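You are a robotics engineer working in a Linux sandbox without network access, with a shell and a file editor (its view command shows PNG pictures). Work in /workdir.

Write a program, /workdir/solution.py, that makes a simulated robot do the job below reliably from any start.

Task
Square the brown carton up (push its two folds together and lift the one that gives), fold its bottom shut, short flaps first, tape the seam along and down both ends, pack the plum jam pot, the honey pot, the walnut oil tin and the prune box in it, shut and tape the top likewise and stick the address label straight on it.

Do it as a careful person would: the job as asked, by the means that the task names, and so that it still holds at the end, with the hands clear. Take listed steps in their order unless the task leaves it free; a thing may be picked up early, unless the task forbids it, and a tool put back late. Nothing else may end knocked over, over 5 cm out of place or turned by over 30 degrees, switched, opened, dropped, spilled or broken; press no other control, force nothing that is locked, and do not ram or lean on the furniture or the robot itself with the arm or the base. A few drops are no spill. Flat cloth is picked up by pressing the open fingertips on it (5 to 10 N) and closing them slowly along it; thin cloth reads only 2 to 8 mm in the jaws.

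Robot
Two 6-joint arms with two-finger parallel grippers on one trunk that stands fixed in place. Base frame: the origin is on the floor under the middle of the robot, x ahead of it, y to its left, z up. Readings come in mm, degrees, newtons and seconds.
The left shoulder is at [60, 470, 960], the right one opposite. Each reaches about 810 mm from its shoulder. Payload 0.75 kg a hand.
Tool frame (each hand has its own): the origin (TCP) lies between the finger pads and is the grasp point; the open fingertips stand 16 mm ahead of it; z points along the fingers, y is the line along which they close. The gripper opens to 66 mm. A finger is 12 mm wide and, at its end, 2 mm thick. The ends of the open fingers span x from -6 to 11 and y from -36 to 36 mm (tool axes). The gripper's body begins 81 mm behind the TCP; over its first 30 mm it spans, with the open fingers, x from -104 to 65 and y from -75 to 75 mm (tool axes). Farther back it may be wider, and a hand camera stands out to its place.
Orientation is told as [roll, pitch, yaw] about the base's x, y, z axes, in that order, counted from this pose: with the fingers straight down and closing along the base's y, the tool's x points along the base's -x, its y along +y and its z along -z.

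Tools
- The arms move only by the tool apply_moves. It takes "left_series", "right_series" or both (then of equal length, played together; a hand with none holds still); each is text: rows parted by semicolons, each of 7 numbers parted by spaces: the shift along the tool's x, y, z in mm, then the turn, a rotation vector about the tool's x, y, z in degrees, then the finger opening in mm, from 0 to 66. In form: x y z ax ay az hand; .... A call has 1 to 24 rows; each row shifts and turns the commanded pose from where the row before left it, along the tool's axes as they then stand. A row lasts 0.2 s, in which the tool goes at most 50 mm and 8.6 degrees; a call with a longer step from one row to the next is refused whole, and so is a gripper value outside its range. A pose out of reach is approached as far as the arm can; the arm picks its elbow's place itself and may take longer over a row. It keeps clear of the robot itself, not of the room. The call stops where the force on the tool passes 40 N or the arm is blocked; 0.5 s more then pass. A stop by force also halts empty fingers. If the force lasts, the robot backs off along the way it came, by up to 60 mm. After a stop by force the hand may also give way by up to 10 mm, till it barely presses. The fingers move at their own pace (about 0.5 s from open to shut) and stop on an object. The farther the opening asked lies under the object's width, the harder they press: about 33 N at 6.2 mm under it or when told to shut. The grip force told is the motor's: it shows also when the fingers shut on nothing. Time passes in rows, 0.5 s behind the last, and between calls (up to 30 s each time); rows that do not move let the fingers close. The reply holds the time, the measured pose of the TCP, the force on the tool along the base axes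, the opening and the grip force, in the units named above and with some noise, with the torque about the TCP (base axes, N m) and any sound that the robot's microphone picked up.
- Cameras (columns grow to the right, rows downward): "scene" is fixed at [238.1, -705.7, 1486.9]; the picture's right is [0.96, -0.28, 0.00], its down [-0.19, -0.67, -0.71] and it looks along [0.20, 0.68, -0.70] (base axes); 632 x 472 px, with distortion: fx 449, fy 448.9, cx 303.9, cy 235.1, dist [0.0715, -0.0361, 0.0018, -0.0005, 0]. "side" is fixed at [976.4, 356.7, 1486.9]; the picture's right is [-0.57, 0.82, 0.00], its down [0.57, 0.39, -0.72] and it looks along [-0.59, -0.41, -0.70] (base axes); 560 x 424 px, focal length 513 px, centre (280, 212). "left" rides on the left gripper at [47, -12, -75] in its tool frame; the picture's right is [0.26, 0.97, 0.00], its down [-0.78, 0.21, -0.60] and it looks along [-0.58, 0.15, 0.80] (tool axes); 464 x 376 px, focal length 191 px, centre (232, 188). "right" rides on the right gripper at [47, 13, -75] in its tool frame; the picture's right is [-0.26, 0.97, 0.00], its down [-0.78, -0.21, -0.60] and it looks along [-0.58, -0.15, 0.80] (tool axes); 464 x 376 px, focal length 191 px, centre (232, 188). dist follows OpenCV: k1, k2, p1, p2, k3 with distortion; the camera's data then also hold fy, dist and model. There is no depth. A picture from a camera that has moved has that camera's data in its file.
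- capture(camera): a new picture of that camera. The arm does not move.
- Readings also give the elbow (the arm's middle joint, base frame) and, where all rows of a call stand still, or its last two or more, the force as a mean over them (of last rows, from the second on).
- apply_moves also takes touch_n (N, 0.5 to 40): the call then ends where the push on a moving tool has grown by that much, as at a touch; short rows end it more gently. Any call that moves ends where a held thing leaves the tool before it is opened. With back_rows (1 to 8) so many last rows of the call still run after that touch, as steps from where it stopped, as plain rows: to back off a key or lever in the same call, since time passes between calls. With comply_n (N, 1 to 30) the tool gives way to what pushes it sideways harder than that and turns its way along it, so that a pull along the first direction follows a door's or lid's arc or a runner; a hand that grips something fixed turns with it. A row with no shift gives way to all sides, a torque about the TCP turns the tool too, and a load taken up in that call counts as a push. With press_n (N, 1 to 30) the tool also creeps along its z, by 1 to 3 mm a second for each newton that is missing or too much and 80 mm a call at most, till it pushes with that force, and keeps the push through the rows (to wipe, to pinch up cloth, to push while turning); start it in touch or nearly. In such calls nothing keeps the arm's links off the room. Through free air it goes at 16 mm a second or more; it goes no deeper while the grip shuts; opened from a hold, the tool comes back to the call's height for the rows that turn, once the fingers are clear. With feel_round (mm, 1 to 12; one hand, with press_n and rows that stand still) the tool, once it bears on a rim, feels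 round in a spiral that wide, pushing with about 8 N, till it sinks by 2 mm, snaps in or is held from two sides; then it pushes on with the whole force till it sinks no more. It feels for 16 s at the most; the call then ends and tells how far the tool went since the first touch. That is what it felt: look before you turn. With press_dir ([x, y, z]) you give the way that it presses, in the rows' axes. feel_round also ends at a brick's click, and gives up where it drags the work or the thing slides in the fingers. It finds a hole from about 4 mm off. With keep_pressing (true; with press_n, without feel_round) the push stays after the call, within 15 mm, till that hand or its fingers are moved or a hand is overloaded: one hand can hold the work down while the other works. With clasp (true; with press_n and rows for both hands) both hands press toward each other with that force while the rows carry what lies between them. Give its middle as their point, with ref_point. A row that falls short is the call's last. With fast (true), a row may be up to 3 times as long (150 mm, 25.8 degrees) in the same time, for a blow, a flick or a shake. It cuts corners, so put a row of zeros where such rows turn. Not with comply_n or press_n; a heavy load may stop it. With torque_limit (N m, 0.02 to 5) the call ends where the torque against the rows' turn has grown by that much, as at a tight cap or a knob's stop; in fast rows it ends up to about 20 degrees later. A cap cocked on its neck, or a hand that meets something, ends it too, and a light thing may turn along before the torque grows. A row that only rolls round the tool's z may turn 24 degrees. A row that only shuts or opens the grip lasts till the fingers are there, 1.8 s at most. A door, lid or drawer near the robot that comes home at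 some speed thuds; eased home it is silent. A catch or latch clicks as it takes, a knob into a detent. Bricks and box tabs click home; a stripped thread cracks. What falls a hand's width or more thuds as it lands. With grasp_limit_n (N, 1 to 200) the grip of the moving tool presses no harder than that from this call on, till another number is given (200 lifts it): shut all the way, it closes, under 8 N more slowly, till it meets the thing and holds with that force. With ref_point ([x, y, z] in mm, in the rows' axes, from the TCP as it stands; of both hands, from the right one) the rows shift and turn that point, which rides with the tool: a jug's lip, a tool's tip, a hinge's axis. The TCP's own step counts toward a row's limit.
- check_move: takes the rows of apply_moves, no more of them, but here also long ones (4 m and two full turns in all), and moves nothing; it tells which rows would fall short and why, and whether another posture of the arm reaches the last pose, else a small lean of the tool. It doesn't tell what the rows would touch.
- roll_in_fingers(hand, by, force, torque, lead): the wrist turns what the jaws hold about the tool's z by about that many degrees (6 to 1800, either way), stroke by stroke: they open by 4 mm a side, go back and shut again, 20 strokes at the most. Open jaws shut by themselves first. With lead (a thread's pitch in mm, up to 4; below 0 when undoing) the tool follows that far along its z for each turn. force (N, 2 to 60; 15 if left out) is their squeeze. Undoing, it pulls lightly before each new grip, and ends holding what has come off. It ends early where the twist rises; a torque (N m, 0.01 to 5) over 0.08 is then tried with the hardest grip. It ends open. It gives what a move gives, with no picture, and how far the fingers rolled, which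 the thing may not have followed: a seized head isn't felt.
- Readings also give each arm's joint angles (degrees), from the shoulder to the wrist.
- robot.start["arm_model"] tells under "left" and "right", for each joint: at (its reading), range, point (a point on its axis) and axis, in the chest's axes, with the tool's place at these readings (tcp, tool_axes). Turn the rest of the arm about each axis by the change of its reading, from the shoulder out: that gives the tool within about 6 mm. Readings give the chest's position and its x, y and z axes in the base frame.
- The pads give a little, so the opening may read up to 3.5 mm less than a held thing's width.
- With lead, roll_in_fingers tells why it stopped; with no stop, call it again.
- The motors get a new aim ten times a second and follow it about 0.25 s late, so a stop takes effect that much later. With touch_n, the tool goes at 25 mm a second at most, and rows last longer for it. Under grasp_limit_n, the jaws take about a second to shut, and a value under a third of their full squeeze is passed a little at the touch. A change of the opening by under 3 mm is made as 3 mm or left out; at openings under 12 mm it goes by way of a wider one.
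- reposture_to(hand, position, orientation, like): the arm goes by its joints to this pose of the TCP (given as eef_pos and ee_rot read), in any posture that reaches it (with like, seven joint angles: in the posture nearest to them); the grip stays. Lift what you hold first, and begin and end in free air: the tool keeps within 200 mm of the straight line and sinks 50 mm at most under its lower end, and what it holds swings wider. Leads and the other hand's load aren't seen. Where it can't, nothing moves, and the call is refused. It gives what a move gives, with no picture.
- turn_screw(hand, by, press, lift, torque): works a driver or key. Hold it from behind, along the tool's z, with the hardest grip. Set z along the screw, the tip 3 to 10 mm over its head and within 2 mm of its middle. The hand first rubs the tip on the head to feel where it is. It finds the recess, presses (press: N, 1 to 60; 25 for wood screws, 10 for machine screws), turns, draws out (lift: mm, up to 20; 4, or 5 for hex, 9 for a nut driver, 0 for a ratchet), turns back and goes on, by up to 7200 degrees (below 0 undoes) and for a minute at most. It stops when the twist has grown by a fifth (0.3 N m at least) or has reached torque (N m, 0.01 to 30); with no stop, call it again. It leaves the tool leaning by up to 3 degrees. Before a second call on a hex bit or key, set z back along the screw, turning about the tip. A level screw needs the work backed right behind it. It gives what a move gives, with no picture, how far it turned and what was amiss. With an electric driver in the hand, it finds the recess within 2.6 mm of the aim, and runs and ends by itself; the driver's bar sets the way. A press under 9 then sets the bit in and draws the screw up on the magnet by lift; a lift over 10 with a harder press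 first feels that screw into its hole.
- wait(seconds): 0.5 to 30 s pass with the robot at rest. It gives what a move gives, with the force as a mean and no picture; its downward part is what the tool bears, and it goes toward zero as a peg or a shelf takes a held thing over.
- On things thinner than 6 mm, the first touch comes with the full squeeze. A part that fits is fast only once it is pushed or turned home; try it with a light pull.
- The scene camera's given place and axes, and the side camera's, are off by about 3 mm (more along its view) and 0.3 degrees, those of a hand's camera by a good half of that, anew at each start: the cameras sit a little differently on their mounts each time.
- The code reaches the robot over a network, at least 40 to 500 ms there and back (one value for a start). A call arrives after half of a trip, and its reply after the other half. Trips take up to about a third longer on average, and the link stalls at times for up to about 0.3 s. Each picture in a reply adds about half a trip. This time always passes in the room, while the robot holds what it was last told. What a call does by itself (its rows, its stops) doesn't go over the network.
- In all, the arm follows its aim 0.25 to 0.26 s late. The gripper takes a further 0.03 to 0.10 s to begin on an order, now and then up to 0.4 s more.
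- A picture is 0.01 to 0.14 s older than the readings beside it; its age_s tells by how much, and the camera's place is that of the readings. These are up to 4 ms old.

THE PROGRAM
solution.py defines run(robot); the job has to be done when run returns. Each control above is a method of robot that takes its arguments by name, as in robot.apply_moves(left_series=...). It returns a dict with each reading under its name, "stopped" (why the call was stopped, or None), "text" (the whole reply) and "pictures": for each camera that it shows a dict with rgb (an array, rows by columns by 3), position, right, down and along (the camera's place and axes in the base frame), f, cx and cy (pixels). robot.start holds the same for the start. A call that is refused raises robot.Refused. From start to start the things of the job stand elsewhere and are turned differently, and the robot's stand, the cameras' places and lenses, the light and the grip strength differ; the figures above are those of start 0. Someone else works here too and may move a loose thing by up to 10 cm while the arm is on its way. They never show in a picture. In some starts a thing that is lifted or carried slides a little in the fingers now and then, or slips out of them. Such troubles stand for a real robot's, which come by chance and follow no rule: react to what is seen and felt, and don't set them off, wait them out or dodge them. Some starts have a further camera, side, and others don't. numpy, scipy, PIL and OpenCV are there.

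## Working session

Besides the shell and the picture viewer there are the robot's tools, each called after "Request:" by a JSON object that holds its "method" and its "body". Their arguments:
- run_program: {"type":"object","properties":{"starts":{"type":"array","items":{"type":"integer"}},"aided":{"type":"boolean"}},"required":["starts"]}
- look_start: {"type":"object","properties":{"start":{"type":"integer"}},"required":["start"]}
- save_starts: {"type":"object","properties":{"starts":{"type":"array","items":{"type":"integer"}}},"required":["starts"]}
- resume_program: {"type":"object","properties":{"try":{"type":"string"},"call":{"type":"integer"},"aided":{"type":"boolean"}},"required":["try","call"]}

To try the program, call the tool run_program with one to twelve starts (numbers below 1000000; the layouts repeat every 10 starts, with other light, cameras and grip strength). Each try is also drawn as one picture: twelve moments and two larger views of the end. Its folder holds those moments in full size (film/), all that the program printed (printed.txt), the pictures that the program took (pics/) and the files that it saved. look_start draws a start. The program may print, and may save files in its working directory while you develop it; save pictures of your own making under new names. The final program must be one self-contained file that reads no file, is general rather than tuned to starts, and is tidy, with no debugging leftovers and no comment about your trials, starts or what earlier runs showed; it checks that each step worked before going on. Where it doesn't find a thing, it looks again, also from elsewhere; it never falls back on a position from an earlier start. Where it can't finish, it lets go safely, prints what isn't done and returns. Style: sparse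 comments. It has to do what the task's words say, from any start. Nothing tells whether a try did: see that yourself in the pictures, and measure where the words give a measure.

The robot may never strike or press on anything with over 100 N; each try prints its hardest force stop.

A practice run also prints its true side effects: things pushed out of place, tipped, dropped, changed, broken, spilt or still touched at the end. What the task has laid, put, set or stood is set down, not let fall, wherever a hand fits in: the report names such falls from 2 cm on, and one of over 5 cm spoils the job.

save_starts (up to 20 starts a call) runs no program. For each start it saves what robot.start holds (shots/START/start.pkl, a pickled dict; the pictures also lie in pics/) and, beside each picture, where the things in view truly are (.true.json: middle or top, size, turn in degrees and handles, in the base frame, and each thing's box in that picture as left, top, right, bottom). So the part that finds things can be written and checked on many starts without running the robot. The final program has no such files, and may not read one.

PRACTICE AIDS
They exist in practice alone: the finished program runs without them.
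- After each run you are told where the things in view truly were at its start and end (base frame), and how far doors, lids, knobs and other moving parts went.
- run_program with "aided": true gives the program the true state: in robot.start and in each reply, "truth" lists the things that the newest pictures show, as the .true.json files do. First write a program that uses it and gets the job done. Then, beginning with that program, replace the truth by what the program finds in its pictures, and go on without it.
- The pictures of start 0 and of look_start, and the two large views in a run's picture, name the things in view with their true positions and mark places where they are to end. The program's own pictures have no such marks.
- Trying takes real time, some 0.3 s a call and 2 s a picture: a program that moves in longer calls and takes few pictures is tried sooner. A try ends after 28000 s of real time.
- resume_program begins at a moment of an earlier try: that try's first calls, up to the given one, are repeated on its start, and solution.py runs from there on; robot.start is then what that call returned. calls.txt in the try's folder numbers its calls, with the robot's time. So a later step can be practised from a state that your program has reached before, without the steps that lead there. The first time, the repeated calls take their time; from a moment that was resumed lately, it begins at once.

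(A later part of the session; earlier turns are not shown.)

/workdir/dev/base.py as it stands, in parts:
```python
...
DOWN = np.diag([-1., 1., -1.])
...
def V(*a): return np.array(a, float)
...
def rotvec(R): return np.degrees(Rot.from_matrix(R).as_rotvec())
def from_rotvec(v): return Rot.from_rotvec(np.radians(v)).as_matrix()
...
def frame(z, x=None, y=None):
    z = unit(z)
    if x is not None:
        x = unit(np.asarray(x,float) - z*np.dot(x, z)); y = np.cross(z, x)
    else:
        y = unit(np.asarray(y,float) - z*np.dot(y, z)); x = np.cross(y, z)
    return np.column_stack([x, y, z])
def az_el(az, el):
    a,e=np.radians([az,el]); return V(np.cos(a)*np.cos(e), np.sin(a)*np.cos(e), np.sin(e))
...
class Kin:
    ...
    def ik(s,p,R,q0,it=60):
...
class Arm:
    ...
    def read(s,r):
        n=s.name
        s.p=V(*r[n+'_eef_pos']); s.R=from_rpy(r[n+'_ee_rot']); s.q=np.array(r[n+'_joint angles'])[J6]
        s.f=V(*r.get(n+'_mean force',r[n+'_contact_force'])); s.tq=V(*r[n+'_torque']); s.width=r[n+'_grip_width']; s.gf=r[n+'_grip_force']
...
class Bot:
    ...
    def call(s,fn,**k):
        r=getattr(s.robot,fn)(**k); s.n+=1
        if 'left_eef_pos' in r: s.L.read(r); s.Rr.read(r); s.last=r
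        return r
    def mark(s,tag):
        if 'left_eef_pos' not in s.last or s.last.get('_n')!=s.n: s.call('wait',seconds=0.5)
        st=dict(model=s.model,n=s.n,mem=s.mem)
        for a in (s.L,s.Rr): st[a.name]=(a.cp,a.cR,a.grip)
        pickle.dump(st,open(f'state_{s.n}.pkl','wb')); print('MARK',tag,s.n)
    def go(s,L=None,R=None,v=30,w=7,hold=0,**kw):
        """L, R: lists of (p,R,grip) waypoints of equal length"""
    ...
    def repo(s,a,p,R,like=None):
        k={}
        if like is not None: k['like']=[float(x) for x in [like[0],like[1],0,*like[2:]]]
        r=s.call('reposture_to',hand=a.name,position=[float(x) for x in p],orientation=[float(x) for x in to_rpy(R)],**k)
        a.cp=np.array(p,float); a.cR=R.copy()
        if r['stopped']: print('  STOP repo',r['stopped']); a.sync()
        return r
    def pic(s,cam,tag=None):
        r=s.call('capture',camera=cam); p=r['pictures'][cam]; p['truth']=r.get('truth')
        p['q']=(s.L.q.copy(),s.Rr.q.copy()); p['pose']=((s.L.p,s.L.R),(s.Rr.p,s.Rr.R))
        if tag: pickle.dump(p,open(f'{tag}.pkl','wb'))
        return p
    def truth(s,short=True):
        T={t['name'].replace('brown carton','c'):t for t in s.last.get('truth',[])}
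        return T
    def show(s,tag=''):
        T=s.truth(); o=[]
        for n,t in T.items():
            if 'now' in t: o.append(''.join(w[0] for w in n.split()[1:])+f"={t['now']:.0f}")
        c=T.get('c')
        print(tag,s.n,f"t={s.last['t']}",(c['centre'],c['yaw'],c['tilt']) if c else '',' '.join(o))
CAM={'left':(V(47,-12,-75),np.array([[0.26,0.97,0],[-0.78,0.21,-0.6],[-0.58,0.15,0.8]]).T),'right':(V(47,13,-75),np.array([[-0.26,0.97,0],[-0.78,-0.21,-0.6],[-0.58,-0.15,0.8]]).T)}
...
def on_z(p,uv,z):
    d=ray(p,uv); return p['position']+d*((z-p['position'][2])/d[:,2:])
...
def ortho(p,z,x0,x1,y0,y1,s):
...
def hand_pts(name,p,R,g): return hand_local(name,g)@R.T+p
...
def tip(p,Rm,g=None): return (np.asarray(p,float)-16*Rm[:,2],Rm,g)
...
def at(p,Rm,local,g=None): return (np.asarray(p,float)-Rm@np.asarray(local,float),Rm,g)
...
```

View /workdir/tmp/a.png

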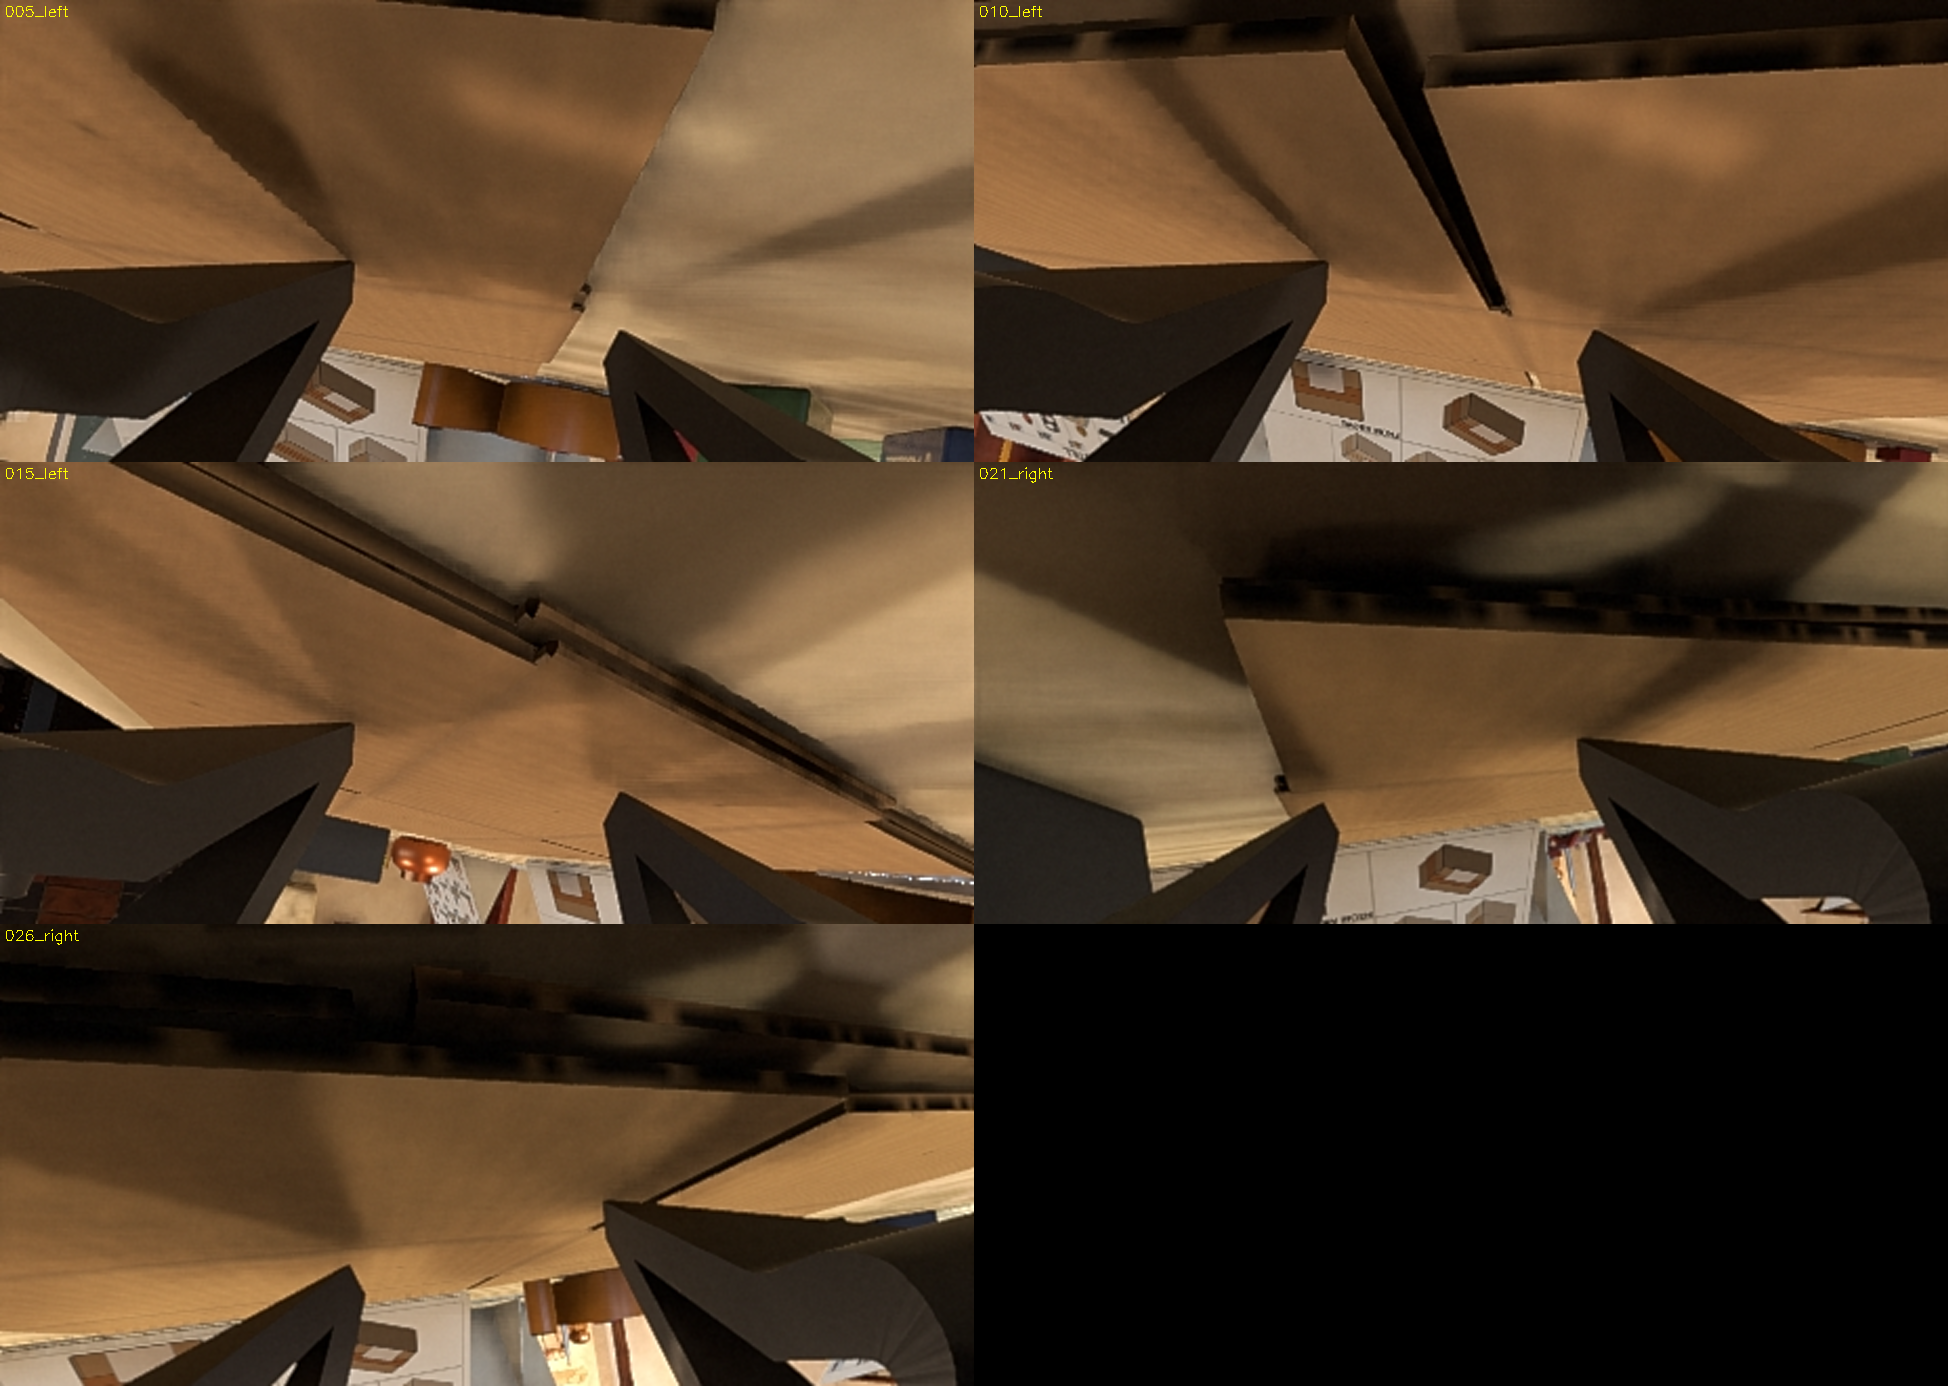

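```bash
cd /workdir; cat > solution.py <<'EOF'
import sys; sys.path.insert(0,'/workdir/dev')
from base import *
def run(robot):
    b=Bot(robot); L=b.L; R=b.Rr
    cfgL={'flare':(frame(az_el(-90,-88),x=-Y),(6,0,16),66),'inner':(frame(az_el(-90,-74),x=-X),(2,33,16),66),'poke':(frame(az_el(-90,-55),x=-X),(2,0,16),0)}
    cfgR={'flare':(frame(az_el(90,-88),x=Y),(6,0,16),66),'inner':(frame(az_el(90,-72),x=-X),(2,-33,16),66),'poke':(frame(az_el(90,-70),x=-X),(2,0,16),0)}
    for nl,nr,zr in (('flare','inner',735),('poke','inner',735),('poke','poke',738),('poke','inner',745),('poke','flare',735)):
        c=b.truth()['c']['centre']; x=c[0]; ya=c[1]+110; yc=ya-370
        Rl,pl,gl=cfgL[nl]; Rr,pr,gr=cfgR[nr]
        l=lambda y,z: at(V(x-8,y,z),Rl,pl,gl); r=lambda y,z: at(V(x,y,z),Rr,pr,gr)
        b.go(L=l(ya+14,880),R=r(yc-12,880),v=45,w=8.5)
        b.go(L=[l(ya+14,765),l(ya+14,730)],R=[r(yc-12,765),r(yc-12,zr-4)],v=20,hold=1)
        print(nl,nr,zr)
        for d,z in ((0,0),(12,0),(20,8),(26,14),(32,18),(36,18)):
            rr=b.go(L=l(ya-d,734),R=r(yc+d,zr+z),v=4,hold=2); T=b.truth()
            print(d,z,L.p,R.p,L.f,R.f,T['c']['centre'],T['c']['tilt'],T['c left wall']['now'])
            if rr['stopped'] or T['c left wall']['now']>5: break
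        if T['c left wall']['now']>3: b.mark('open'); b.pic('scene'); return
        b.go(L=[l(ya+10,745),l(ya+10,880)],R=[r(yc-10,750),r(yc-10,880)],v=25)
EOF
```

```text
(no output)
```

Request:
{"method": "run_program", "body": {"starts": [1], "aided": true}}

```text
start 1: the program ran to its end; ended at 73 s after 39 calls; force stops 2, the hardest at 40 N; side effects: none; picture: runs/009_start1/film.png
truly, at the start (base frame, mm): brown carton middle [473.0, 35.0, 742.0], turned -90.0 degrees; plum jam pot middle [363.0, 393.0, 771.0], turned -31.0 degrees; brown carton inside top [428.0, 35.0, 818.0], turned -90.0 degrees; honey pot middle [386.0, 303.0, 771.0], turned -84.0 degrees; walnut oil tin middle [534.0, 261.0, 770.0], turned -46.0 degrees; prune box middle [548.0, 369.0, 760.0], turned -64.0 degrees; address label middle [410.0, -340.0, 815.0], turned -90.0 degrees; brown carton front bottom flap middle [384.0, 35.0, 742.0], turned to 0.0 degrees (shut 90.0, open 0.0); brown carton left bottom flap middle [388.0, 70.0, 748.0], turned to 0.0 degrees (shut 90.0, open 0.0); brown carton back bottom flap middle [384.0, -115.0, 751.0], turned to 0.0 degrees (shut 90.0, open 0.0); brown carton right bottom flap middle [388.0, -150.0, 744.0], turned to -0.0 degrees (shut 90.0, open 0.0); brown carton left wall middle [473.0, 70.0, 748.0], turned to 2.0 degrees (shut 90.0, open 0.0); brown carton back wall middle [473.0, -115.0, 751.0], turned to 178.0 degrees (shut 90.0, open 0.0); brown carton right wall middle [473.0, -150.0, 744.0], turned to 2.0 degrees (shut 90.0, open 0.0); brown carton front top flap middle [562.0, 35.0, 742.0], turned to 0.0 degrees (shut 90.0, open 0.0); brown carton left top flap middle [558.0, 70.0, 748.0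], turned to 0.0 degrees (shut 90.0, open 0.0)
truly, at the end (base frame, mm): brown carton middle [425.0, 75.0, 742.0], turned -94.0 degrees; plum jam pot middle [363.0, 393.0, 771.0], turned -31.0 degrees; brown carton inside top [380.0, 79.0, 818.0], turned -94.0 degrees; honey pot middle [386.0, 303.0, 771.0], turned -84.0 degrees; walnut oil tin middle [545.0, 256.0, 770.0], turned -37.0 degrees; prune box middle [548.0, 369.0, 760.0], turned -64.0 degrees; address label middle [410.0, -340.0, 815.0], turned -90.0 degrees; brown carton left wall middle [427.0, 110.0, 748.0], turned to 2.0 degrees (shut 90.0, open 0.0); label feeder middle [436.0, -340.0, 777.0], turned -90.0 degrees; brown carton right wall middle [411.0, -109.0, 744.0], turned to 2.0 degrees (shut 90.0, open 0.0); brown carton left top flap middle [512.0, 104.0, 748.0], turned to 0.4 degrees (shut 90.0, open 0.0); brown carton left bottom flap middle [342.0, 116.0, 748.0], turned to 0.4 degrees (shut 90.0, open 0.0); brown carton back wall middle [414.0, -74.0, 751.0], turned to 178.0 degrees (shut 90.0, open 0.0); brown carton back top flap middle [502.0, -81.0, 751.0], turned to 0.4 degrees (shut 90.0, open 0.0); brown carton front top flap middle [513.0, 69.0, 742.0], turned to -0.0 degrees (shut 90.0, open 0.0); brown carton front bottom flap middle [336.0, 82.0, 742.0], turned to 0.0 degrees (shut 90.0, open 0.0)
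truly, parts that move: brown carton front bottom flap turns from 90 (shut) to 0 (open) degrees: 0 at the start, 0 to 0 on the way, 0 at the end; brown carton left bottom flap turns from 90 (shut) to 0 (open) degrees: 0 at the start, 0 to 0.4 on the way, 0.4 at the end; brown carton back bottom flap turns from 90 (shut) to 0 (open) degrees: 0 at the start, 0 to 0.1 on the way, 0.1 at the end; brown carton right bottom flap turns from 90 (shut) to 0 (open) degrees: -0 at the start, -0 to 0.1 on the way, 0.1 at the end; brown carton left wall turns from 90 (shut) to 0 (open) degrees: 2 at the start, 2 to 2 on the way, 2 at the end; brown carton back wall turns from 90 (shut) to 0 (open) degrees: 178 at the start, 178 to 178 on the way, 178 at the end; brown carton right wall turns from 90 (shut) to 0 (open) degrees: 2 at the start, 2 to 2 on the way, 2 at the end; brown carton front top flap turns from 90 (shut) to 0 (open) degrees: 0 at the start, 0 to 0 on the way, -0 at the end
6  4.8  5. ] [-13.3  -8.2  12.1] [475.0, 35.0, 742.0] 0 2.0
12 0 [472.5 149.1 752.1] [ 484.6 -203.2  767.5] [-9.9  8.2  7.1] [-18.5 -15.4  15.6] [474.0, 31.0, 742.0] 0 2.0
20 8 [477.  148.9 750.7] [ 487.6 -202.8  767.4] [-11.8  11.9   8.5] [-10.5 -13.1   2.3] [478.0, 31.0, 742.0] 0 2.0
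26 14 [481.5 148.6 750.9] [ 489.5 -203.   770.1] [-12.5  14.3  10.1] [ -9.5 -14.8   0.8] [481.0, 31.0, 743.0] 1 2.0
32 18 [485.9 148.4 750.9] [ 492.5 -202.9  773.8] [-12.7  17.4  11.4] [-10.5 -17.4   0.6] [485.0, 31.0, 744.0] 1 2.0
36 18 [488.2 148.8 750.9] [ 495.3 -202.3  775.5] [-12.4  18.2  10.3] [-12.5 -18.8   2.7] [488.0, 31.0, 744.0] 1 2.0
poke poke 738
  >> 20 ['stopped in row 6 (right hand): the force on the tool passed its limit at 40 N (the readings are from after the stop); the commanded pose is now the measured one']
  STOP stopped in row 6 (right hand): the force on the tool passed its limit at 40 N (the readings are from after the stop); the commanded pose is now the measured one
0 0 [451.3 173.4 751.1] [ 468.2 -228.   773. ] [-6.9  4.8  4.5] [-22.  -16.2  31.4] [455.0, 48.0, 742.0] 0 2.0
poke inner 745
0 0 [453.1 177.1 751.1] [ 456.7 -188.3  772.7] [-9.4  9.4 10.4] [-9.9 -5.5  3. ] [455.0, 48.0, 742.0] 0 2.0
12 0 [458.  169.6 751.1] [ 460.1 -184.   771.5] [-9.5 10.9 10. ] [-10.9  -9.9   4. ] [457.0, 51.0, 742.0] 0 2.0
20 8 [461.5 168.  751.1] [ 463.2 -185.5  774.7] [-10.4  13.9  10.7] [ -9.2 -12.1   0.5] [460.0, 50.0, 743.0] 0 2.0
26 14 [465.  167.1 751. ] [ 466.5 -186.4  777.5] [-10.9  16.2  11.3] [ -8.4 -13.9  -1. ] [464.0, 49.0, 744.0] 1 2.0
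32 18 [468.3 166.2 750.7] [ 470.2 -186.7  780.8] [-11.2  18.8  12.5] [ -8.4 -16.1  -0.5] [467.0, 48.0, 745.0] 1 2.0
36 18 [470.7 165.7 750.9] [ 473.  -186.9  782.8] [-11.8  20.   13.4] [-10.2 -18.2   1.4] [470.0, 48.0, 745.0] 2 2.0
poke flare 735
0 0 [440.  190.8 751.1] [ 445.2 -216.3  757. ] [-8.9  9.2 10. ] [-13.3 -12.8  14.3] [442.0, 62.0, 742.0] 0 2.0
12 0 [443.  181.9 751.1] [ 447.7 -212.8  757.1] [-8.7 10.4 10.1] [-14.6 -17.7  16.8] [440.0, 64.0, 742.0] 0 2.0
20 8 [446.  180.7 751. ] [ 452.4 -211.2  757.6] [-11.9  15.2  12.8] [-10.6 -17.    3.3] [441.0, 63.0, 742.0] 0 2.0
26 14 [449.7 179.6 751.1] [ 454.7 -212.2  761. ] [-12.5  17.8  14.7] [-10.1 -18.4   1.9] [444.0, 62.0, 743.0] 1 2.0
32 18 [453.1 179.3 751.2] [ 457.6 -211.8  765.5] [-12.3  20.2  14.3] [-10.5 -21.    2.5] [448.0, 62.0, 744.0] 1 2.0
36 18 [456.4 178.8 751.3] [ 459.6 -212.3  765.7] [-13.   21.8  15.3] [-12.3 -23.9   3.6] [451.0, 62.0, 744.0] 1 2.0
```

```bash
cd /workdir; head -8 runs/009_start1/printed.txt | cut -c1-200; python3 - <<'EOF'
s=open('/workdir/solution.py').read()
s=s.replace("(('flare','inner',735),('poke','inner',735),('poke','poke',738),('poke','inner',745),('poke','flare',735))","(('inner','inner',738),('poke','inner',742),('poke','flare',738))")
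s=s.replace("((0,0),(12,0),(20,8),(26,14),(32,18),(36,18))","((0,0),(12,0),(24,8),(36,14),(44,18),(50,20),(56,22),(62,22),(68,22))")
s=s.replace("l=lambda y,z: at(V(x-8,y,z),Rl,pl,gl); r=lambda y,z: at(V(x,y,z),Rr,pr,gr)","l=lambda y,z: at(V(x-8-0.5*max(0,ya-y),y,z),Rl,pl,gl); r=lambda y,z: at(V(x-0.5*max(0,y-yc),y,z),Rr,pr,gr)")
s=s.replace("print(d,z,L.p,R.p,L.f,R.f,","print(d,z,L.f,R.f,")
open('/workdir/solution.py','w').write(s)
EOF
```

```text
flare inner 735
0 0 [472.8 163.  755.4] [ 479.2 -203.   769.2] [-13.6  13.   10.2] [-14.  -10.1  14.1] [473.0, 35.0, 742.0] 0 2.0
12 0 [477.6 155.3 755.5] [ 483.6 -201.8  768.6] [-11.8  13.5   8.6] [-17.6 -14.8  16.7] [473.0, 34.0, 742.0] 0 2.0
20 8 [478.6 155.  755.5] [ 485.4 -199.4  768.4] [-18.2  20.8  14.4] [-10.3 -12.7   2.3] [474.0, 35.0, 742.0] 0 2.0
26 14 [479.7 154.8 755.8] [ 488.1 -199.4  771.8] [-23.3  25.6  19.5] [ -9.4 -14.7   1.6] [476.0, 35.0, 743.0] 1 2.0
  >> 7 ['stopped in row 2 (left hand): the force on the tool passed its limit at 40 N (the readings are from after the stop); the commanded pose is now the measured one']
  STOP stopped in row 2 (left hand): the force on the tool passed its limit at 40 N (the readings are from after the stop); the commanded pose is now the measured one
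32 18 [479.5 154.4 756.1] [ 489.  -199.8  771.9] [ 8.1 -7.3  3.9] [5.8 2.5 0.4] [475.0, 34.0, 743.0] 1 2.0
```

Request:
{"method": "run_program", "body": {"starts": [1], "aided": true}}

```text
start 1: the program ran to its end; ended at 55 s after 30 calls; force stops 1, the hardest at 40 N; side effects: none; picture: runs/010_start1/film.png
truly, at the start (base frame, mm): brown carton middle [473.0, 35.0, 742.0], turned -90.0 degrees; plum jam pot middle [363.0, 393.0, 771.0], turned -31.0 degrees; brown carton inside top [428.0, 35.0, 818.0], turned -90.0 degrees; honey pot middle [386.0, 303.0, 771.0], turned -84.0 degrees; walnut oil tin middle [534.0, 261.0, 770.0], turned -46.0 degrees; prune box middle [548.0, 369.0, 760.0], turned -64.0 degrees; address label middle [410.0, -340.0, 815.0], turned -90.0 degrees; brown carton front bottom flap middle [384.0, 35.0, 742.0], turned to 0.0 degrees (shut 90.0, open 0.0); brown carton left bottom flap middle [388.0, 70.0, 748.0], turned to 0.0 degrees (shut 90.0, open 0.0); brown carton back bottom flap middle [384.0, -115.0, 751.0], turned to 0.0 degrees (shut 90.0, open 0.0); brown carton right bottom flap middle [388.0, -150.0, 744.0], turned to -0.0 degrees (shut 90.0, open 0.0); brown carton left wall middle [473.0, 70.0, 748.0], turned to 2.0 degrees (shut 90.0, open 0.0); brown carton back wall middle [473.0, -115.0, 751.0], turned to 178.0 degrees (shut 90.0, open 0.0); brown carton right wall middle [473.0, -150.0, 744.0], turned to 2.0 degrees (shut 90.0, open 0.0); brown carton front top flap middle [562.0, 35.0, 742.0], turned to 0.0 degrees (shut 90.0, open 0.0); brown carton left top flap middle [558.0, 70.0, 748.0], turned to 0.0 degrees (shut 90.0, open 0.0)
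truly, at the end (base frame, mm): brown carton middle [454.0, 60.0, 742.0], turned -94.0 degrees; plum jam pot middle [363.0, 393.0, 771.0], turned -31.0 degrees; brown carton inside top [410.0, 63.0, 818.0], turned -94.0 degrees; honey pot middle [386.0, 303.0, 771.0], turned -84.0 degrees; walnut oil tin middle [535.0, 260.0, 770.0], turned -45.0 degrees; prune box middle [548.0, 369.0, 760.0], turned -64.0 degrees; address label middle [410.0, -340.0, 815.0], turned -90.0 degrees; label feeder middle [436.0, -340.0, 777.0], turned -90.0 degrees; brown carton left wall middle [457.0, 95.0, 748.0], turned to 2.0 degrees (shut 90.0, open 0.0); brown carton right wall middle [440.0, -125.0, 744.0], turned to 2.0 degrees (shut 90.0, open 0.0); brown carton left bottom flap middle [372.0, 101.0, 748.0], turned to 0.2 degrees (shut 90.0, open 0.0); brown carton left top flap middle [542.0, 88.0, 748.0], turned to 0.2 degrees (shut 90.0, open 0.0); brown carton back wall middle [443.0, -90.0, 751.0], turned to 178.0 degrees (shut 90.0, open 0.0); brown carton back top flap middle [532.0, -96.0, 751.0], turned to 0.5 degrees (shut 90.0, open 0.0); brown carton front bottom flap middle [366.0, 67.0, 742.0], turned to 0.1 degrees (shut 90.0, open 0.0); brown carton right bottom flap middle [356.0, -118.0, 744.0], turned to -0.1 degrees (shut 90.0, open 0.0)
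truly, parts that move: brown carton front bottom flap turns from 90 (shut) to 0 (open) degrees: 0 at the start, 0 to 0.1 on the way, 0.1 at the end; brown carton left bottom flap turns from 90 (shut) to 0 (open) degrees: 0 at the start, 0 to 0.2 on the way, 0.2 at the end; brown carton back bottom flap turns from 90 (shut) to 0 (open) degrees: 0 at the start, 0 to 0 on the way, 0 at the end; brown carton right bottom flap turns from 90 (shut) to 0 (open) degrees: -0 at the start, -0.1 to -0 on the way, -0.1 at the end; brown carton left wall turns from 90 (shut) to 0 (open) degrees: 2 at the start, 2 to 2 on the way, 2 at the end; brown carton back wall turns from 90 (shut) to 0 (open) degrees: 178 at the start, 178 to 178 on the way, 178 at the end; brown carton right wall turns from 90 (shut) to 0 (open) degrees: 2 at the start, 2 to 2 on the way, 2 at the end; brown carton front top flap turns from 90 (shut) to 0 (open) degrees: 0 at the start, 0 to 0 on the way, 0 at the end
inner inner 738
0 0 [-13.7  12.6  10.8] [-12.1  -8.4   7.8] [473.0, 35.0, 742.0] 0 2.0
12 0 [-10.1  13.1   9.9] [-7.7 -9.4  7.8] [473.0, 36.0, 742.0] 0 2.0
24 8 [-13.7  19.5  12.4] [-4.4 -9.7 -1.1] [473.0, 40.0, 742.0] 0 2.0
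36 14 [-16.6  25.2  16.8] [ -3.8 -13.8  -3.6] [473.0, 39.0, 742.0] 0 2.0
44 18 [-17.6  28.9  18.5] [ -2.9 -16.1  -5.9] [473.0, 38.0, 742.0] 0 2.0
  >> 8 ['stopped in row 3 (left hand): the force on the tool passed its limit at 40 N (the readings are from after the stop); the commanded pose is now the measured one']
  STOP stopped in row 3 (left hand): the force on the tool passed its limit at 40 N (the readings are from after the stop); the commanded pose is now the measured one
50 20 [ 3.9 -3.7  4.3] [-1.8 -1.6  0.5] [473.0, 37.0, 742.0] 0 2.0
poke inner 742
0 0 [-8.6  5.   5.3] [-10.9  -6.    2.7] [474.0, 38.0, 742.0] 0 2.0
12 0 [-6.2  8.2  5.8] [-9.7 -9.4  4.9] [474.0, 38.0, 742.0] 0 2.0
24 8 [-5.7 12.8  8.3] [ -2.4 -10.   -2.7] [476.0, 37.0, 742.0] 0 2.0
36 14 [-8.2 18.2  9.9] [ -1.8 -14.1  -6. ] [477.0, 35.0, 742.0] 0 2.0
44 18 [-8.9 21.8 11.4] [ -1.5 -16.5  -7.3] [478.0, 34.0, 742.0] 0 2.0
50 20 [-6.8 23.2 12. ] [ -2.7 -20.2  -6.4] [479.0, 34.0, 743.0] 0 2.0
56 22 [-7.5 25.6 13.5] [ -0.2 -20.8  -7.3] [479.0, 33.0, 743.0] 1 2.0
  >> 19 ['stopped in row 4 (right hand): the arm was blocked; the commanded pose is now the measured one']
  STOP stopped in row 4 (right hand): the arm was blocked; the commanded pose is now the measured one
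62 22 [-11.5  28.2  14.3] [ -3.9 -24.5  -5.7] [481.0, 33.0, 743.0] 1 2.0
poke flare 738
0 0 [-9.   7.6  7.7] [-10.4  -9.8   6.7] [465.0, 50.0, 742.0] 0 2.0
12 0 [-3.4  9.5  8.3] [ -9.3 -12.4   6.5] [464.0, 53.0, 742.0] 0 2.0
24 8 [-5.5 14.  11.5] [ -7.4 -14.8   0.7] [464.0, 50.0, 742.0] 0 2.0
36 14 [-3.7 17.3 11.7] [ -4.5 -17.9  -2. ] [464.0, 48.0, 742.0] 0 2.0
44 18 [-5.8 22.3 14.7] [ -5.5 -21.4  -2.4] [465.0, 48.0, 742.0] 0 2.0
50 20 [-8.3 25.8 16.4] [ -4.  -22.7  -2.4] [466.0, 47.0, 743.0] 1 2.0
  >> 29 ['stopped in row 4 (right hand): the arm was blocked; the commanded pose is now the measured one']
  STOP stopped in row 4 (right hand): the arm was blocked; the commanded pose is now the measured one
56 22 [-7.2 26.8 17.1] [ -6.4 -26.9  -1.3] [467.0, 47.0, 742.0] 0 2.0
```

```bash
cd /workdir
cat > tmp/t.py <<'EOF'
import sys; sys.path.insert(0,'/workdir/dev')
from base import *
o=[]
for s,c in ((3,'scene'),(8,'scene'),(7,'scene'),(5,'scene'),(9,'scene'),(6,'side')):
    p=pickle.load(open(f'shots/{s}/start.pkl','rb'))['pictures'][c]
    o.append(ortho(p,740,100,900,-500,500,0.63))
cv2.imwrite('tmp/a.png',np.vstack([np.hstack(o[:3]),np.hstack(o[3:])]))
# platform edge by two views
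a=pickle.load(open('shots/8/start.pkl','rb'))['pictures']['scene']; b=pickle.load(open('shots/6/start.pkl','rb'))['pictures']['scene']
for z in (760,800,833):
    print(z,on_z(a,[[445,73],[410,290]],z), on_z(b,[[462,178],[330,420]],z))
EOF
python3 tmp/t.py
```

```text
760 [[ 161.7 -699.6  760. ]
 [ 154.4   29.5  760. ]] [[ 175.9 -598.1  760. ]
 [ 191.2  459.9  760. ]]
800 [[ 165.3 -644.2  800. ]
 [ 158.3   52.5  800. ]] [[ 165.7 -534.6  800. ]
 [ 180.4  487.1  800. ]]
833 [[ 168.3 -598.5  833. ]
 [ 161.5   71.4  833. ]] [[ 157.3 -482.3  833. ]
 [ 171.6  509.5  833. ]]
```

View /workdir/tmp/a.png

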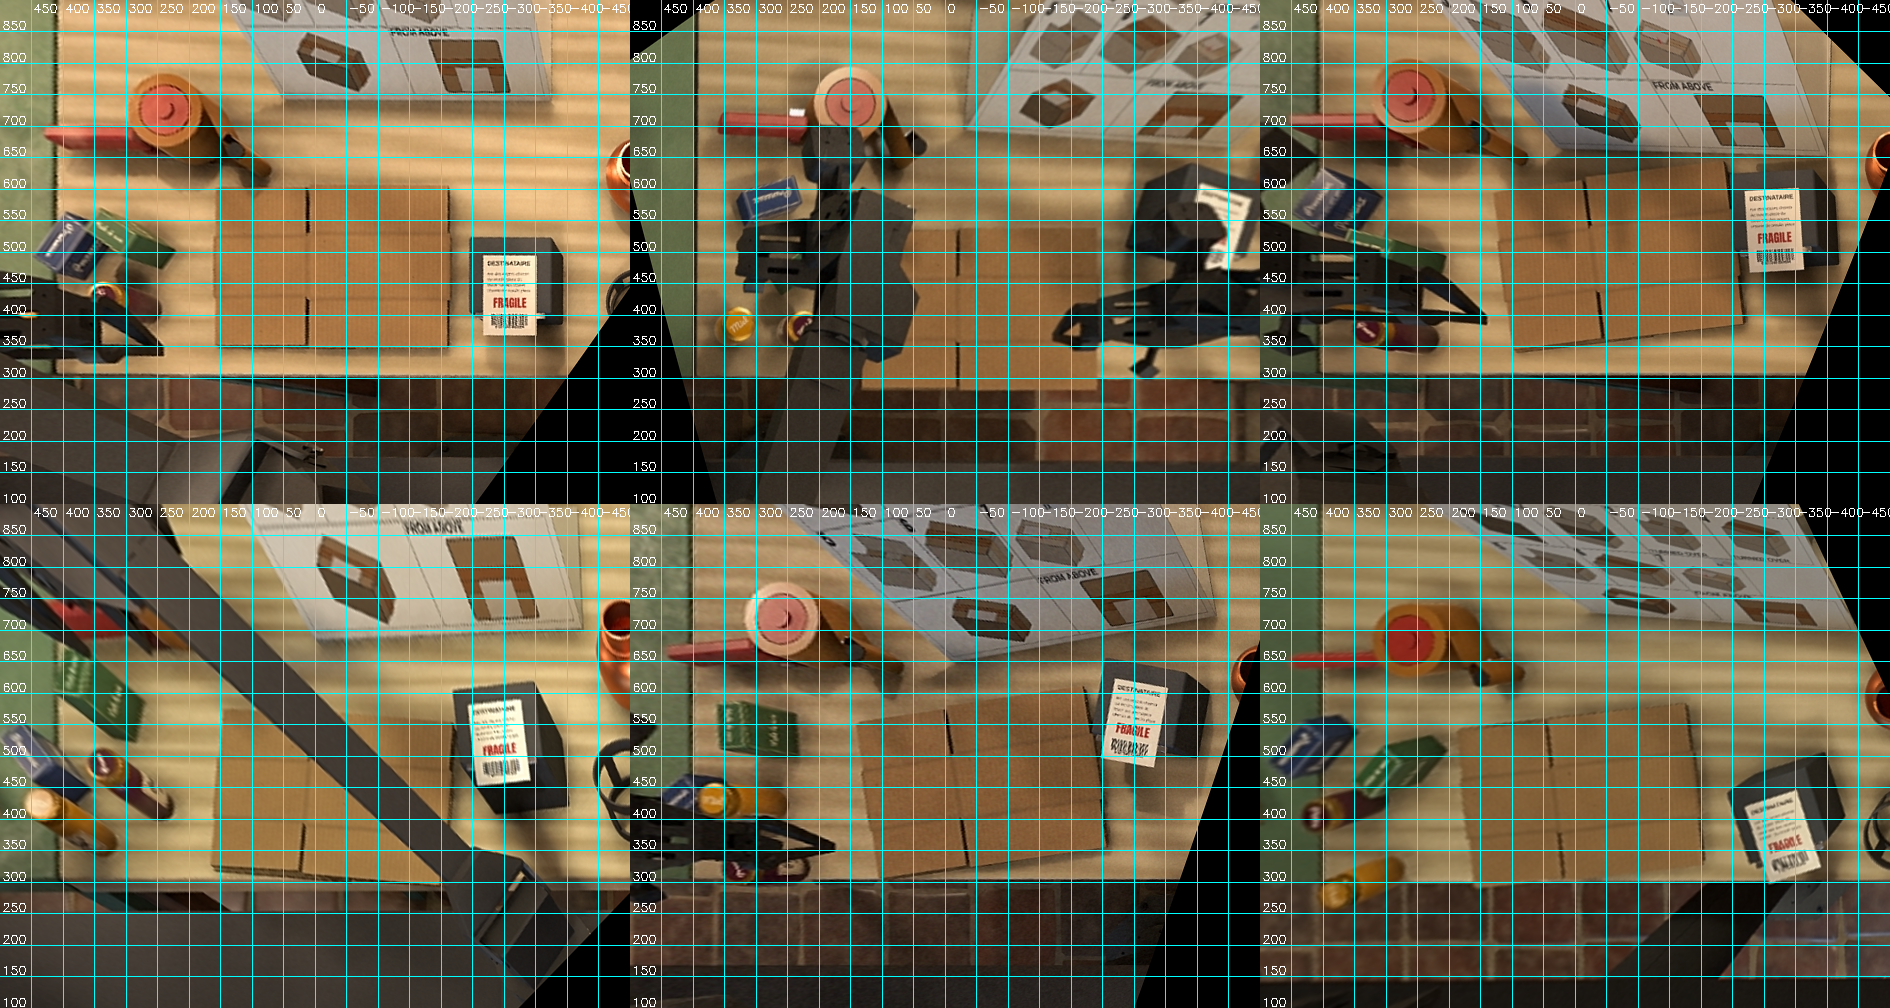

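```bash
cd /workdir
cat > solution.py <<'EOF'
import sys; sys.path.insert(0,'/workdir/dev')
from base import *
def run(robot):
    b=Bot(robot); L=b.L; R=b.Rr
    RR=frame(-Z,x=Y); RL=frame(az_el(-15,-55),x=az_el(-105,0))
    l=lambda x,z,y=-100: at(V(x,y,z),RL,(2,0,16),0)
    b.go(R=[tip(V(490,-170,900),RR),tip(V(490,-170,770),RR),tip(V(490,-170,738),RR)],v=35,w=8.5)
    b.go(L=[l(330,880),l(330,760)],v=45,w=8.5); b.go(L=l(330,739),v=10,hold=1); print(L); print(R)
    b.go(L=l(360,741),v=6,hold=1); print(L); b.show(); b.pic('left')
    arc=lambda a,r=62: l(422.5-r*np.cos(np.radians(a)),745+r*np.sin(np.radians(a)))
    b.go(L=[arc(a) for a in (10,20,30,40)],v=6,hold=1); print(L); b.show(40)
    b.mark('turned')
    b.go(L=l(330,770),v=10,hold=1); b.show('rel'); b.pic('scene')
    b.call('wait',seconds=10); b.show('rel10')
    b.go(L=[l(360,750),arc(40),arc(70)],v=8,hold=1); b.show(70)
    b.go(L=l(330,780),v=10,hold=1); b.show('rel')
    b.go(L=[l(370,760),arc(70),arc(100)],v=8,hold=1); b.show(100)
    b.call('wait',seconds=10)
    b.go(L=l(330,790),v=10,hold=1); b.show('rel'); b.pic('scene')
    b.call('wait',seconds=20); b.show('rel20')
    b.mark('up')
EOF
```

```text
(no output)
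```

Request:
{"method": "run_program", "body": {"starts": [3], "aided": true}}

```text
start 3: the program ran to its end; ended at 72 s after 18 calls; force stops 0; side effects: pk carton back is still touched; picture: runs/011_start3/film.png
truly, at the start (base frame, mm): brown carton middle [473.0, 35.0, 742.0], turned -90.0 degrees; plum jam pot middle [407.0, 255.0, 771.0], turned -152.0 degrees; brown carton inside top [428.0, 35.0, 818.0], turned -90.0 degrees; honey pot middle [384.0, 364.0, 771.0], turned 133.0 degrees; walnut oil tin middle [505.0, 248.0, 770.0], turned 145.0 degrees; prune box middle [498.0, 345.0, 760.0], turned 54.0 degrees; address label middle [410.0, -340.0, 815.0], turned -90.0 degrees; brown carton back bottom flap middle [384.0, -115.0, 751.0], turned to 0.0 degrees (shut 90.0, open 0.0); brown carton left bottom flap middle [388.0, 70.0, 748.0], turned to 0.0 degrees (shut 90.0, open 0.0); brown carton right bottom flap middle [388.0, -150.0, 744.0], turned to -0.0 degrees (shut 90.0, open 0.0); brown carton front bottom flap middle [384.0, 35.0, 742.0], turned to 0.0 degrees (shut 90.0, open 0.0); brown carton left wall middle [473.0, 70.0, 748.0], turned to 2.0 degrees (shut 90.0, open 0.0); brown carton back wall middle [473.0, -115.0, 751.0], turned to 178.0 degrees (shut 90.0, open 0.0); brown carton right wall middle [473.0, -150.0, 744.0], turned to 2.0 degrees (shut 90.0, open 0.0); brown carton left top flap middle [558.0, 70.0, 748.0], turned to 0.0 degrees (shut 90.0, open 0.0); red tape gun middle [677.0, 211.0, 769.0], turned -90.0 degrees
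truly, at the end (base frame, mm): plum jam pot middle [407.0, 255.0, 771.0], turned -152.0 degrees; brown carton inside top [459.0, 25.0, 822.0], turned -94.0 degrees; honey pot middle [384.0, 364.0, 771.0], turned 133.0 degrees; walnut oil tin middle [505.0, 248.0, 770.0], turned 145.0 degrees; prune box middle [498.0, 345.0, 760.0], turned 54.0 degrees; address label middle [410.0, -340.0, 815.0], turned -90.0 degrees; brown carton right wall middle [489.0, -161.0, 742.0], turned to 2.0 degrees (shut 90.0, open 0.0); brown carton back wall middle [492.0, -126.0, 749.0], turned to 178.0 degrees (shut 90.0, open 0.0); brown carton right top flap middle [574.0, -167.0, 742.0], turned to 0.2 degrees (shut 90.0, open 0.0); brown carton back top flap middle [580.0, -132.0, 749.0], turned to 0.2 degrees (shut 90.0, open 0.0); brown carton back bottom flap middle [408.0, -120.0, 769.0], turned to -30.3 degrees (shut 90.0, open 0.0); brown carton right bottom flap middle [405.0, -154.0, 742.0], turned to 0.0 degrees (shut 90.0, open 0.0); brown carton front bottom flap middle [415.0, 31.0, 746.0], turned to -0.0 degrees (shut 90.0, open 0.0); label feeder middle [436.0, -340.0, 777.0], turned -90.0 degrees; brown carton left bottom flap middle [421.0, 65.0, 753.0], turned to 0.0 degrees (shut 90.0, open 0.0); brown carton left wall middle [506.0, 59.0, 753.0], turned to 2.0 degrees (shut 90.0, open 0.0)
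truly, parts that move: brown carton back bottom flap turns from 90 (shut) to 0 (open) degrees: 0 at the start, -56.1 to 0 on the way, -30.3 at the end; brown carton left bottom flap turns from 90 (shut) to 0 (open) degrees: 0 at the start, 0 to 0 on the way, 0 at the end; brown carton right bottom flap turns from 90 (shut) to 0 (open) degrees: -0 at the start, -0 to -0 on the way, 0 at the end; brown carton front bottom flap turns from 90 (shut) to 0 (open) degrees: 0 at the start, 0 to 0 on the way, -0 at the end; brown carton left wall turns from 90 (shut) to 0 (open) degrees: 2 at the start, 2 to 2 on the way, 2 at the end; brown carton back wall turns from 90 (shut) to 0 (open) degrees: 178 at the start, 178 to 178 on the way, 178 at the end; brown carton right wall turns from 90 (shut) to 0 (open) degrees: 2 at the start, 2 to 2 on the way, 2 at the end; brown carton left top flap turns from 90 (shut) to 0 (open) degrees: 0 at the start, 0 to 0 on the way, 0 at the end
l p[323.2 -94.  758.4] e[1.5 1.7 6.3] de[ 0.4 -0.6  0.1] f[-8.4 21.2 15.5] w0.0 q[ 74  60  57 -40  51 172]
r p[ 494.4 -165.2  764.8] e[ 4.4  4.8 10.8] de[ 0.9 -0.4 -0.2] f[-4.3 -3.6 11.2] w65.6 q[ 35  49  70   1  60 125]
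l p[ 335.9 -102.4  758. ] e[-15.8  -6.7   3.9] de[ 0.1 -0.3 -1.4] f[-9.6 14.2  8.7] w0.0 q[ 73  62  53 -39  51 168]
 4 t=10.3 ([474.0, 36.0, 746.0], -90.0, 2) rw=2 bbf=0 bw=178 rtf=0 rbf=-0 btf=0 fbf=-0 lbf=0
l p[346.4 -94.4 767.2] e[-20.3   1.3 -30.8] de[ 2.7  1.1 -1.3] f[ -3.3  -0.6 -10.4] w0.0 q[ 72  62  51 -35  54 162]
40 6 t=13.0  rw=2 bbf=-7 bw=178 rtf=0 rbf=0 btf=0 fbf=-0 lbf=0 lw=2
MARK turned 7
rel 8 t=15.9  rw=2 bw=178 rtf=0 bbf=-1 btf=0 rbf=0 fbf=-0 lbf=0 ftf=0
rel10 10 t=26.6  rw=2 bw=178 rtf=0 bbf=-1 btf=0 rbf=0 fbf=-0 lbf=0 ftf=0
70 11 t=30.3  rw=2 bbf=-25 bw=178 rtf=0 rbf=0 btf=0 fbf=-0 lbf=0 lw=2
rel 12 t=32.7  rw=2 bw=178 rtf=0 bbf=-8 btf=0 rbf=0 fbf=-0 lbf=0 ftf=-0
100 13 t=37.1  rw=2 bbf=-55 bw=178 rtf=0 btf=0 rbf=0 fbf=-0 lbf=0 lw=2
rel 15 t=50.6  rw=2 bw=178 rtf=0 btf=0 bbf=-30 rbf=0 fbf=-0 lbf=0 ftf=-0
rel20 17 t=71.3  rw=2 bw=178 rtf=0 btf=0 bbf=-30 rbf=0 fbf=-0 lbf=0 ftf=-0
MARK up 18
```

```bash
cd /workdir
python3 - <<'EOF'
s=open('/workdir/dev/base.py').read()
s=s.replace("""s.Rr.read(r); s.last=r
        return r""","""s.Rr.read(r); s.last=r
        return r
    def log(s,tag=None):
        s.mem.setdefault('log',[]).append({a.name:dict(cp=a.cp.copy(),cR=a.cR.copy(),p=a.p,R=a.R,q=a.q,f=a.f,tq=a.tq,tag=tag) for a in (s.L,s.Rr)})""")
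open('/workdir/dev/base.py','w').write(s)
EOF
cat > solution.py <<'EOF'
import sys; sys.path.insert(0,'/workdir/dev')
from base import *
def run(robot):
    b=Bot(robot); L=b.L; R=b.Rr; rng=np.random.default_rng(1)
    b.pic('scene','p_scene0')
    b.go(R=(V(300,-400,1050),DOWN),v=45)
    for a,sg in ((L,1),(R,-1)):
        n=0
        while n<30:
            p=V(rng.uniform(330,560),sg*rng.uniform(-60,330),rng.uniform(930,1050))
            z=az_el(rng.uniform(-180,180),-rng.uniform(45,90)); Rm=frame(z,x=az_el(rng.uniform(0,360),0))
            if (Rm@CAM[a.name][1][:,2])[2]>-0.45 or hand_pts(a.name,p,Rm,66)[:,0].max()>680: continue
            ok=True; q=a.q; rv=rotvec(a.cR.T@Rm)
            if np.linalg.norm(rv)>110: continue
            for k in np.linspace(0.1,1,10):
                q,e=a.kin.ik(a.cp+(p-a.cp)*k,a.cR@from_rotvec(rv*k),q)
                ok&=e<0.5 and q[4]>20 and q[2]>30 and (np.minimum(q-a.kin.rng[:,0],a.kin.rng[:,1]-q)>8).all()
            if not ok: continue
            b.go(**{a.name[0].upper():(p,Rm)},v=40,w=8); b.log('move')
            b.call('wait',seconds=1); b.log('wait')
            b.pic(a.name,f'p_{a.name}{n}'); n+=1
        b.repo(a,V(300,sg*450,1050),DOWN)
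    b.pic('scene','p_scene1'); b.pic('side','p_side1')
    b.mark('end')
EOF
```

```text
(no output)
```

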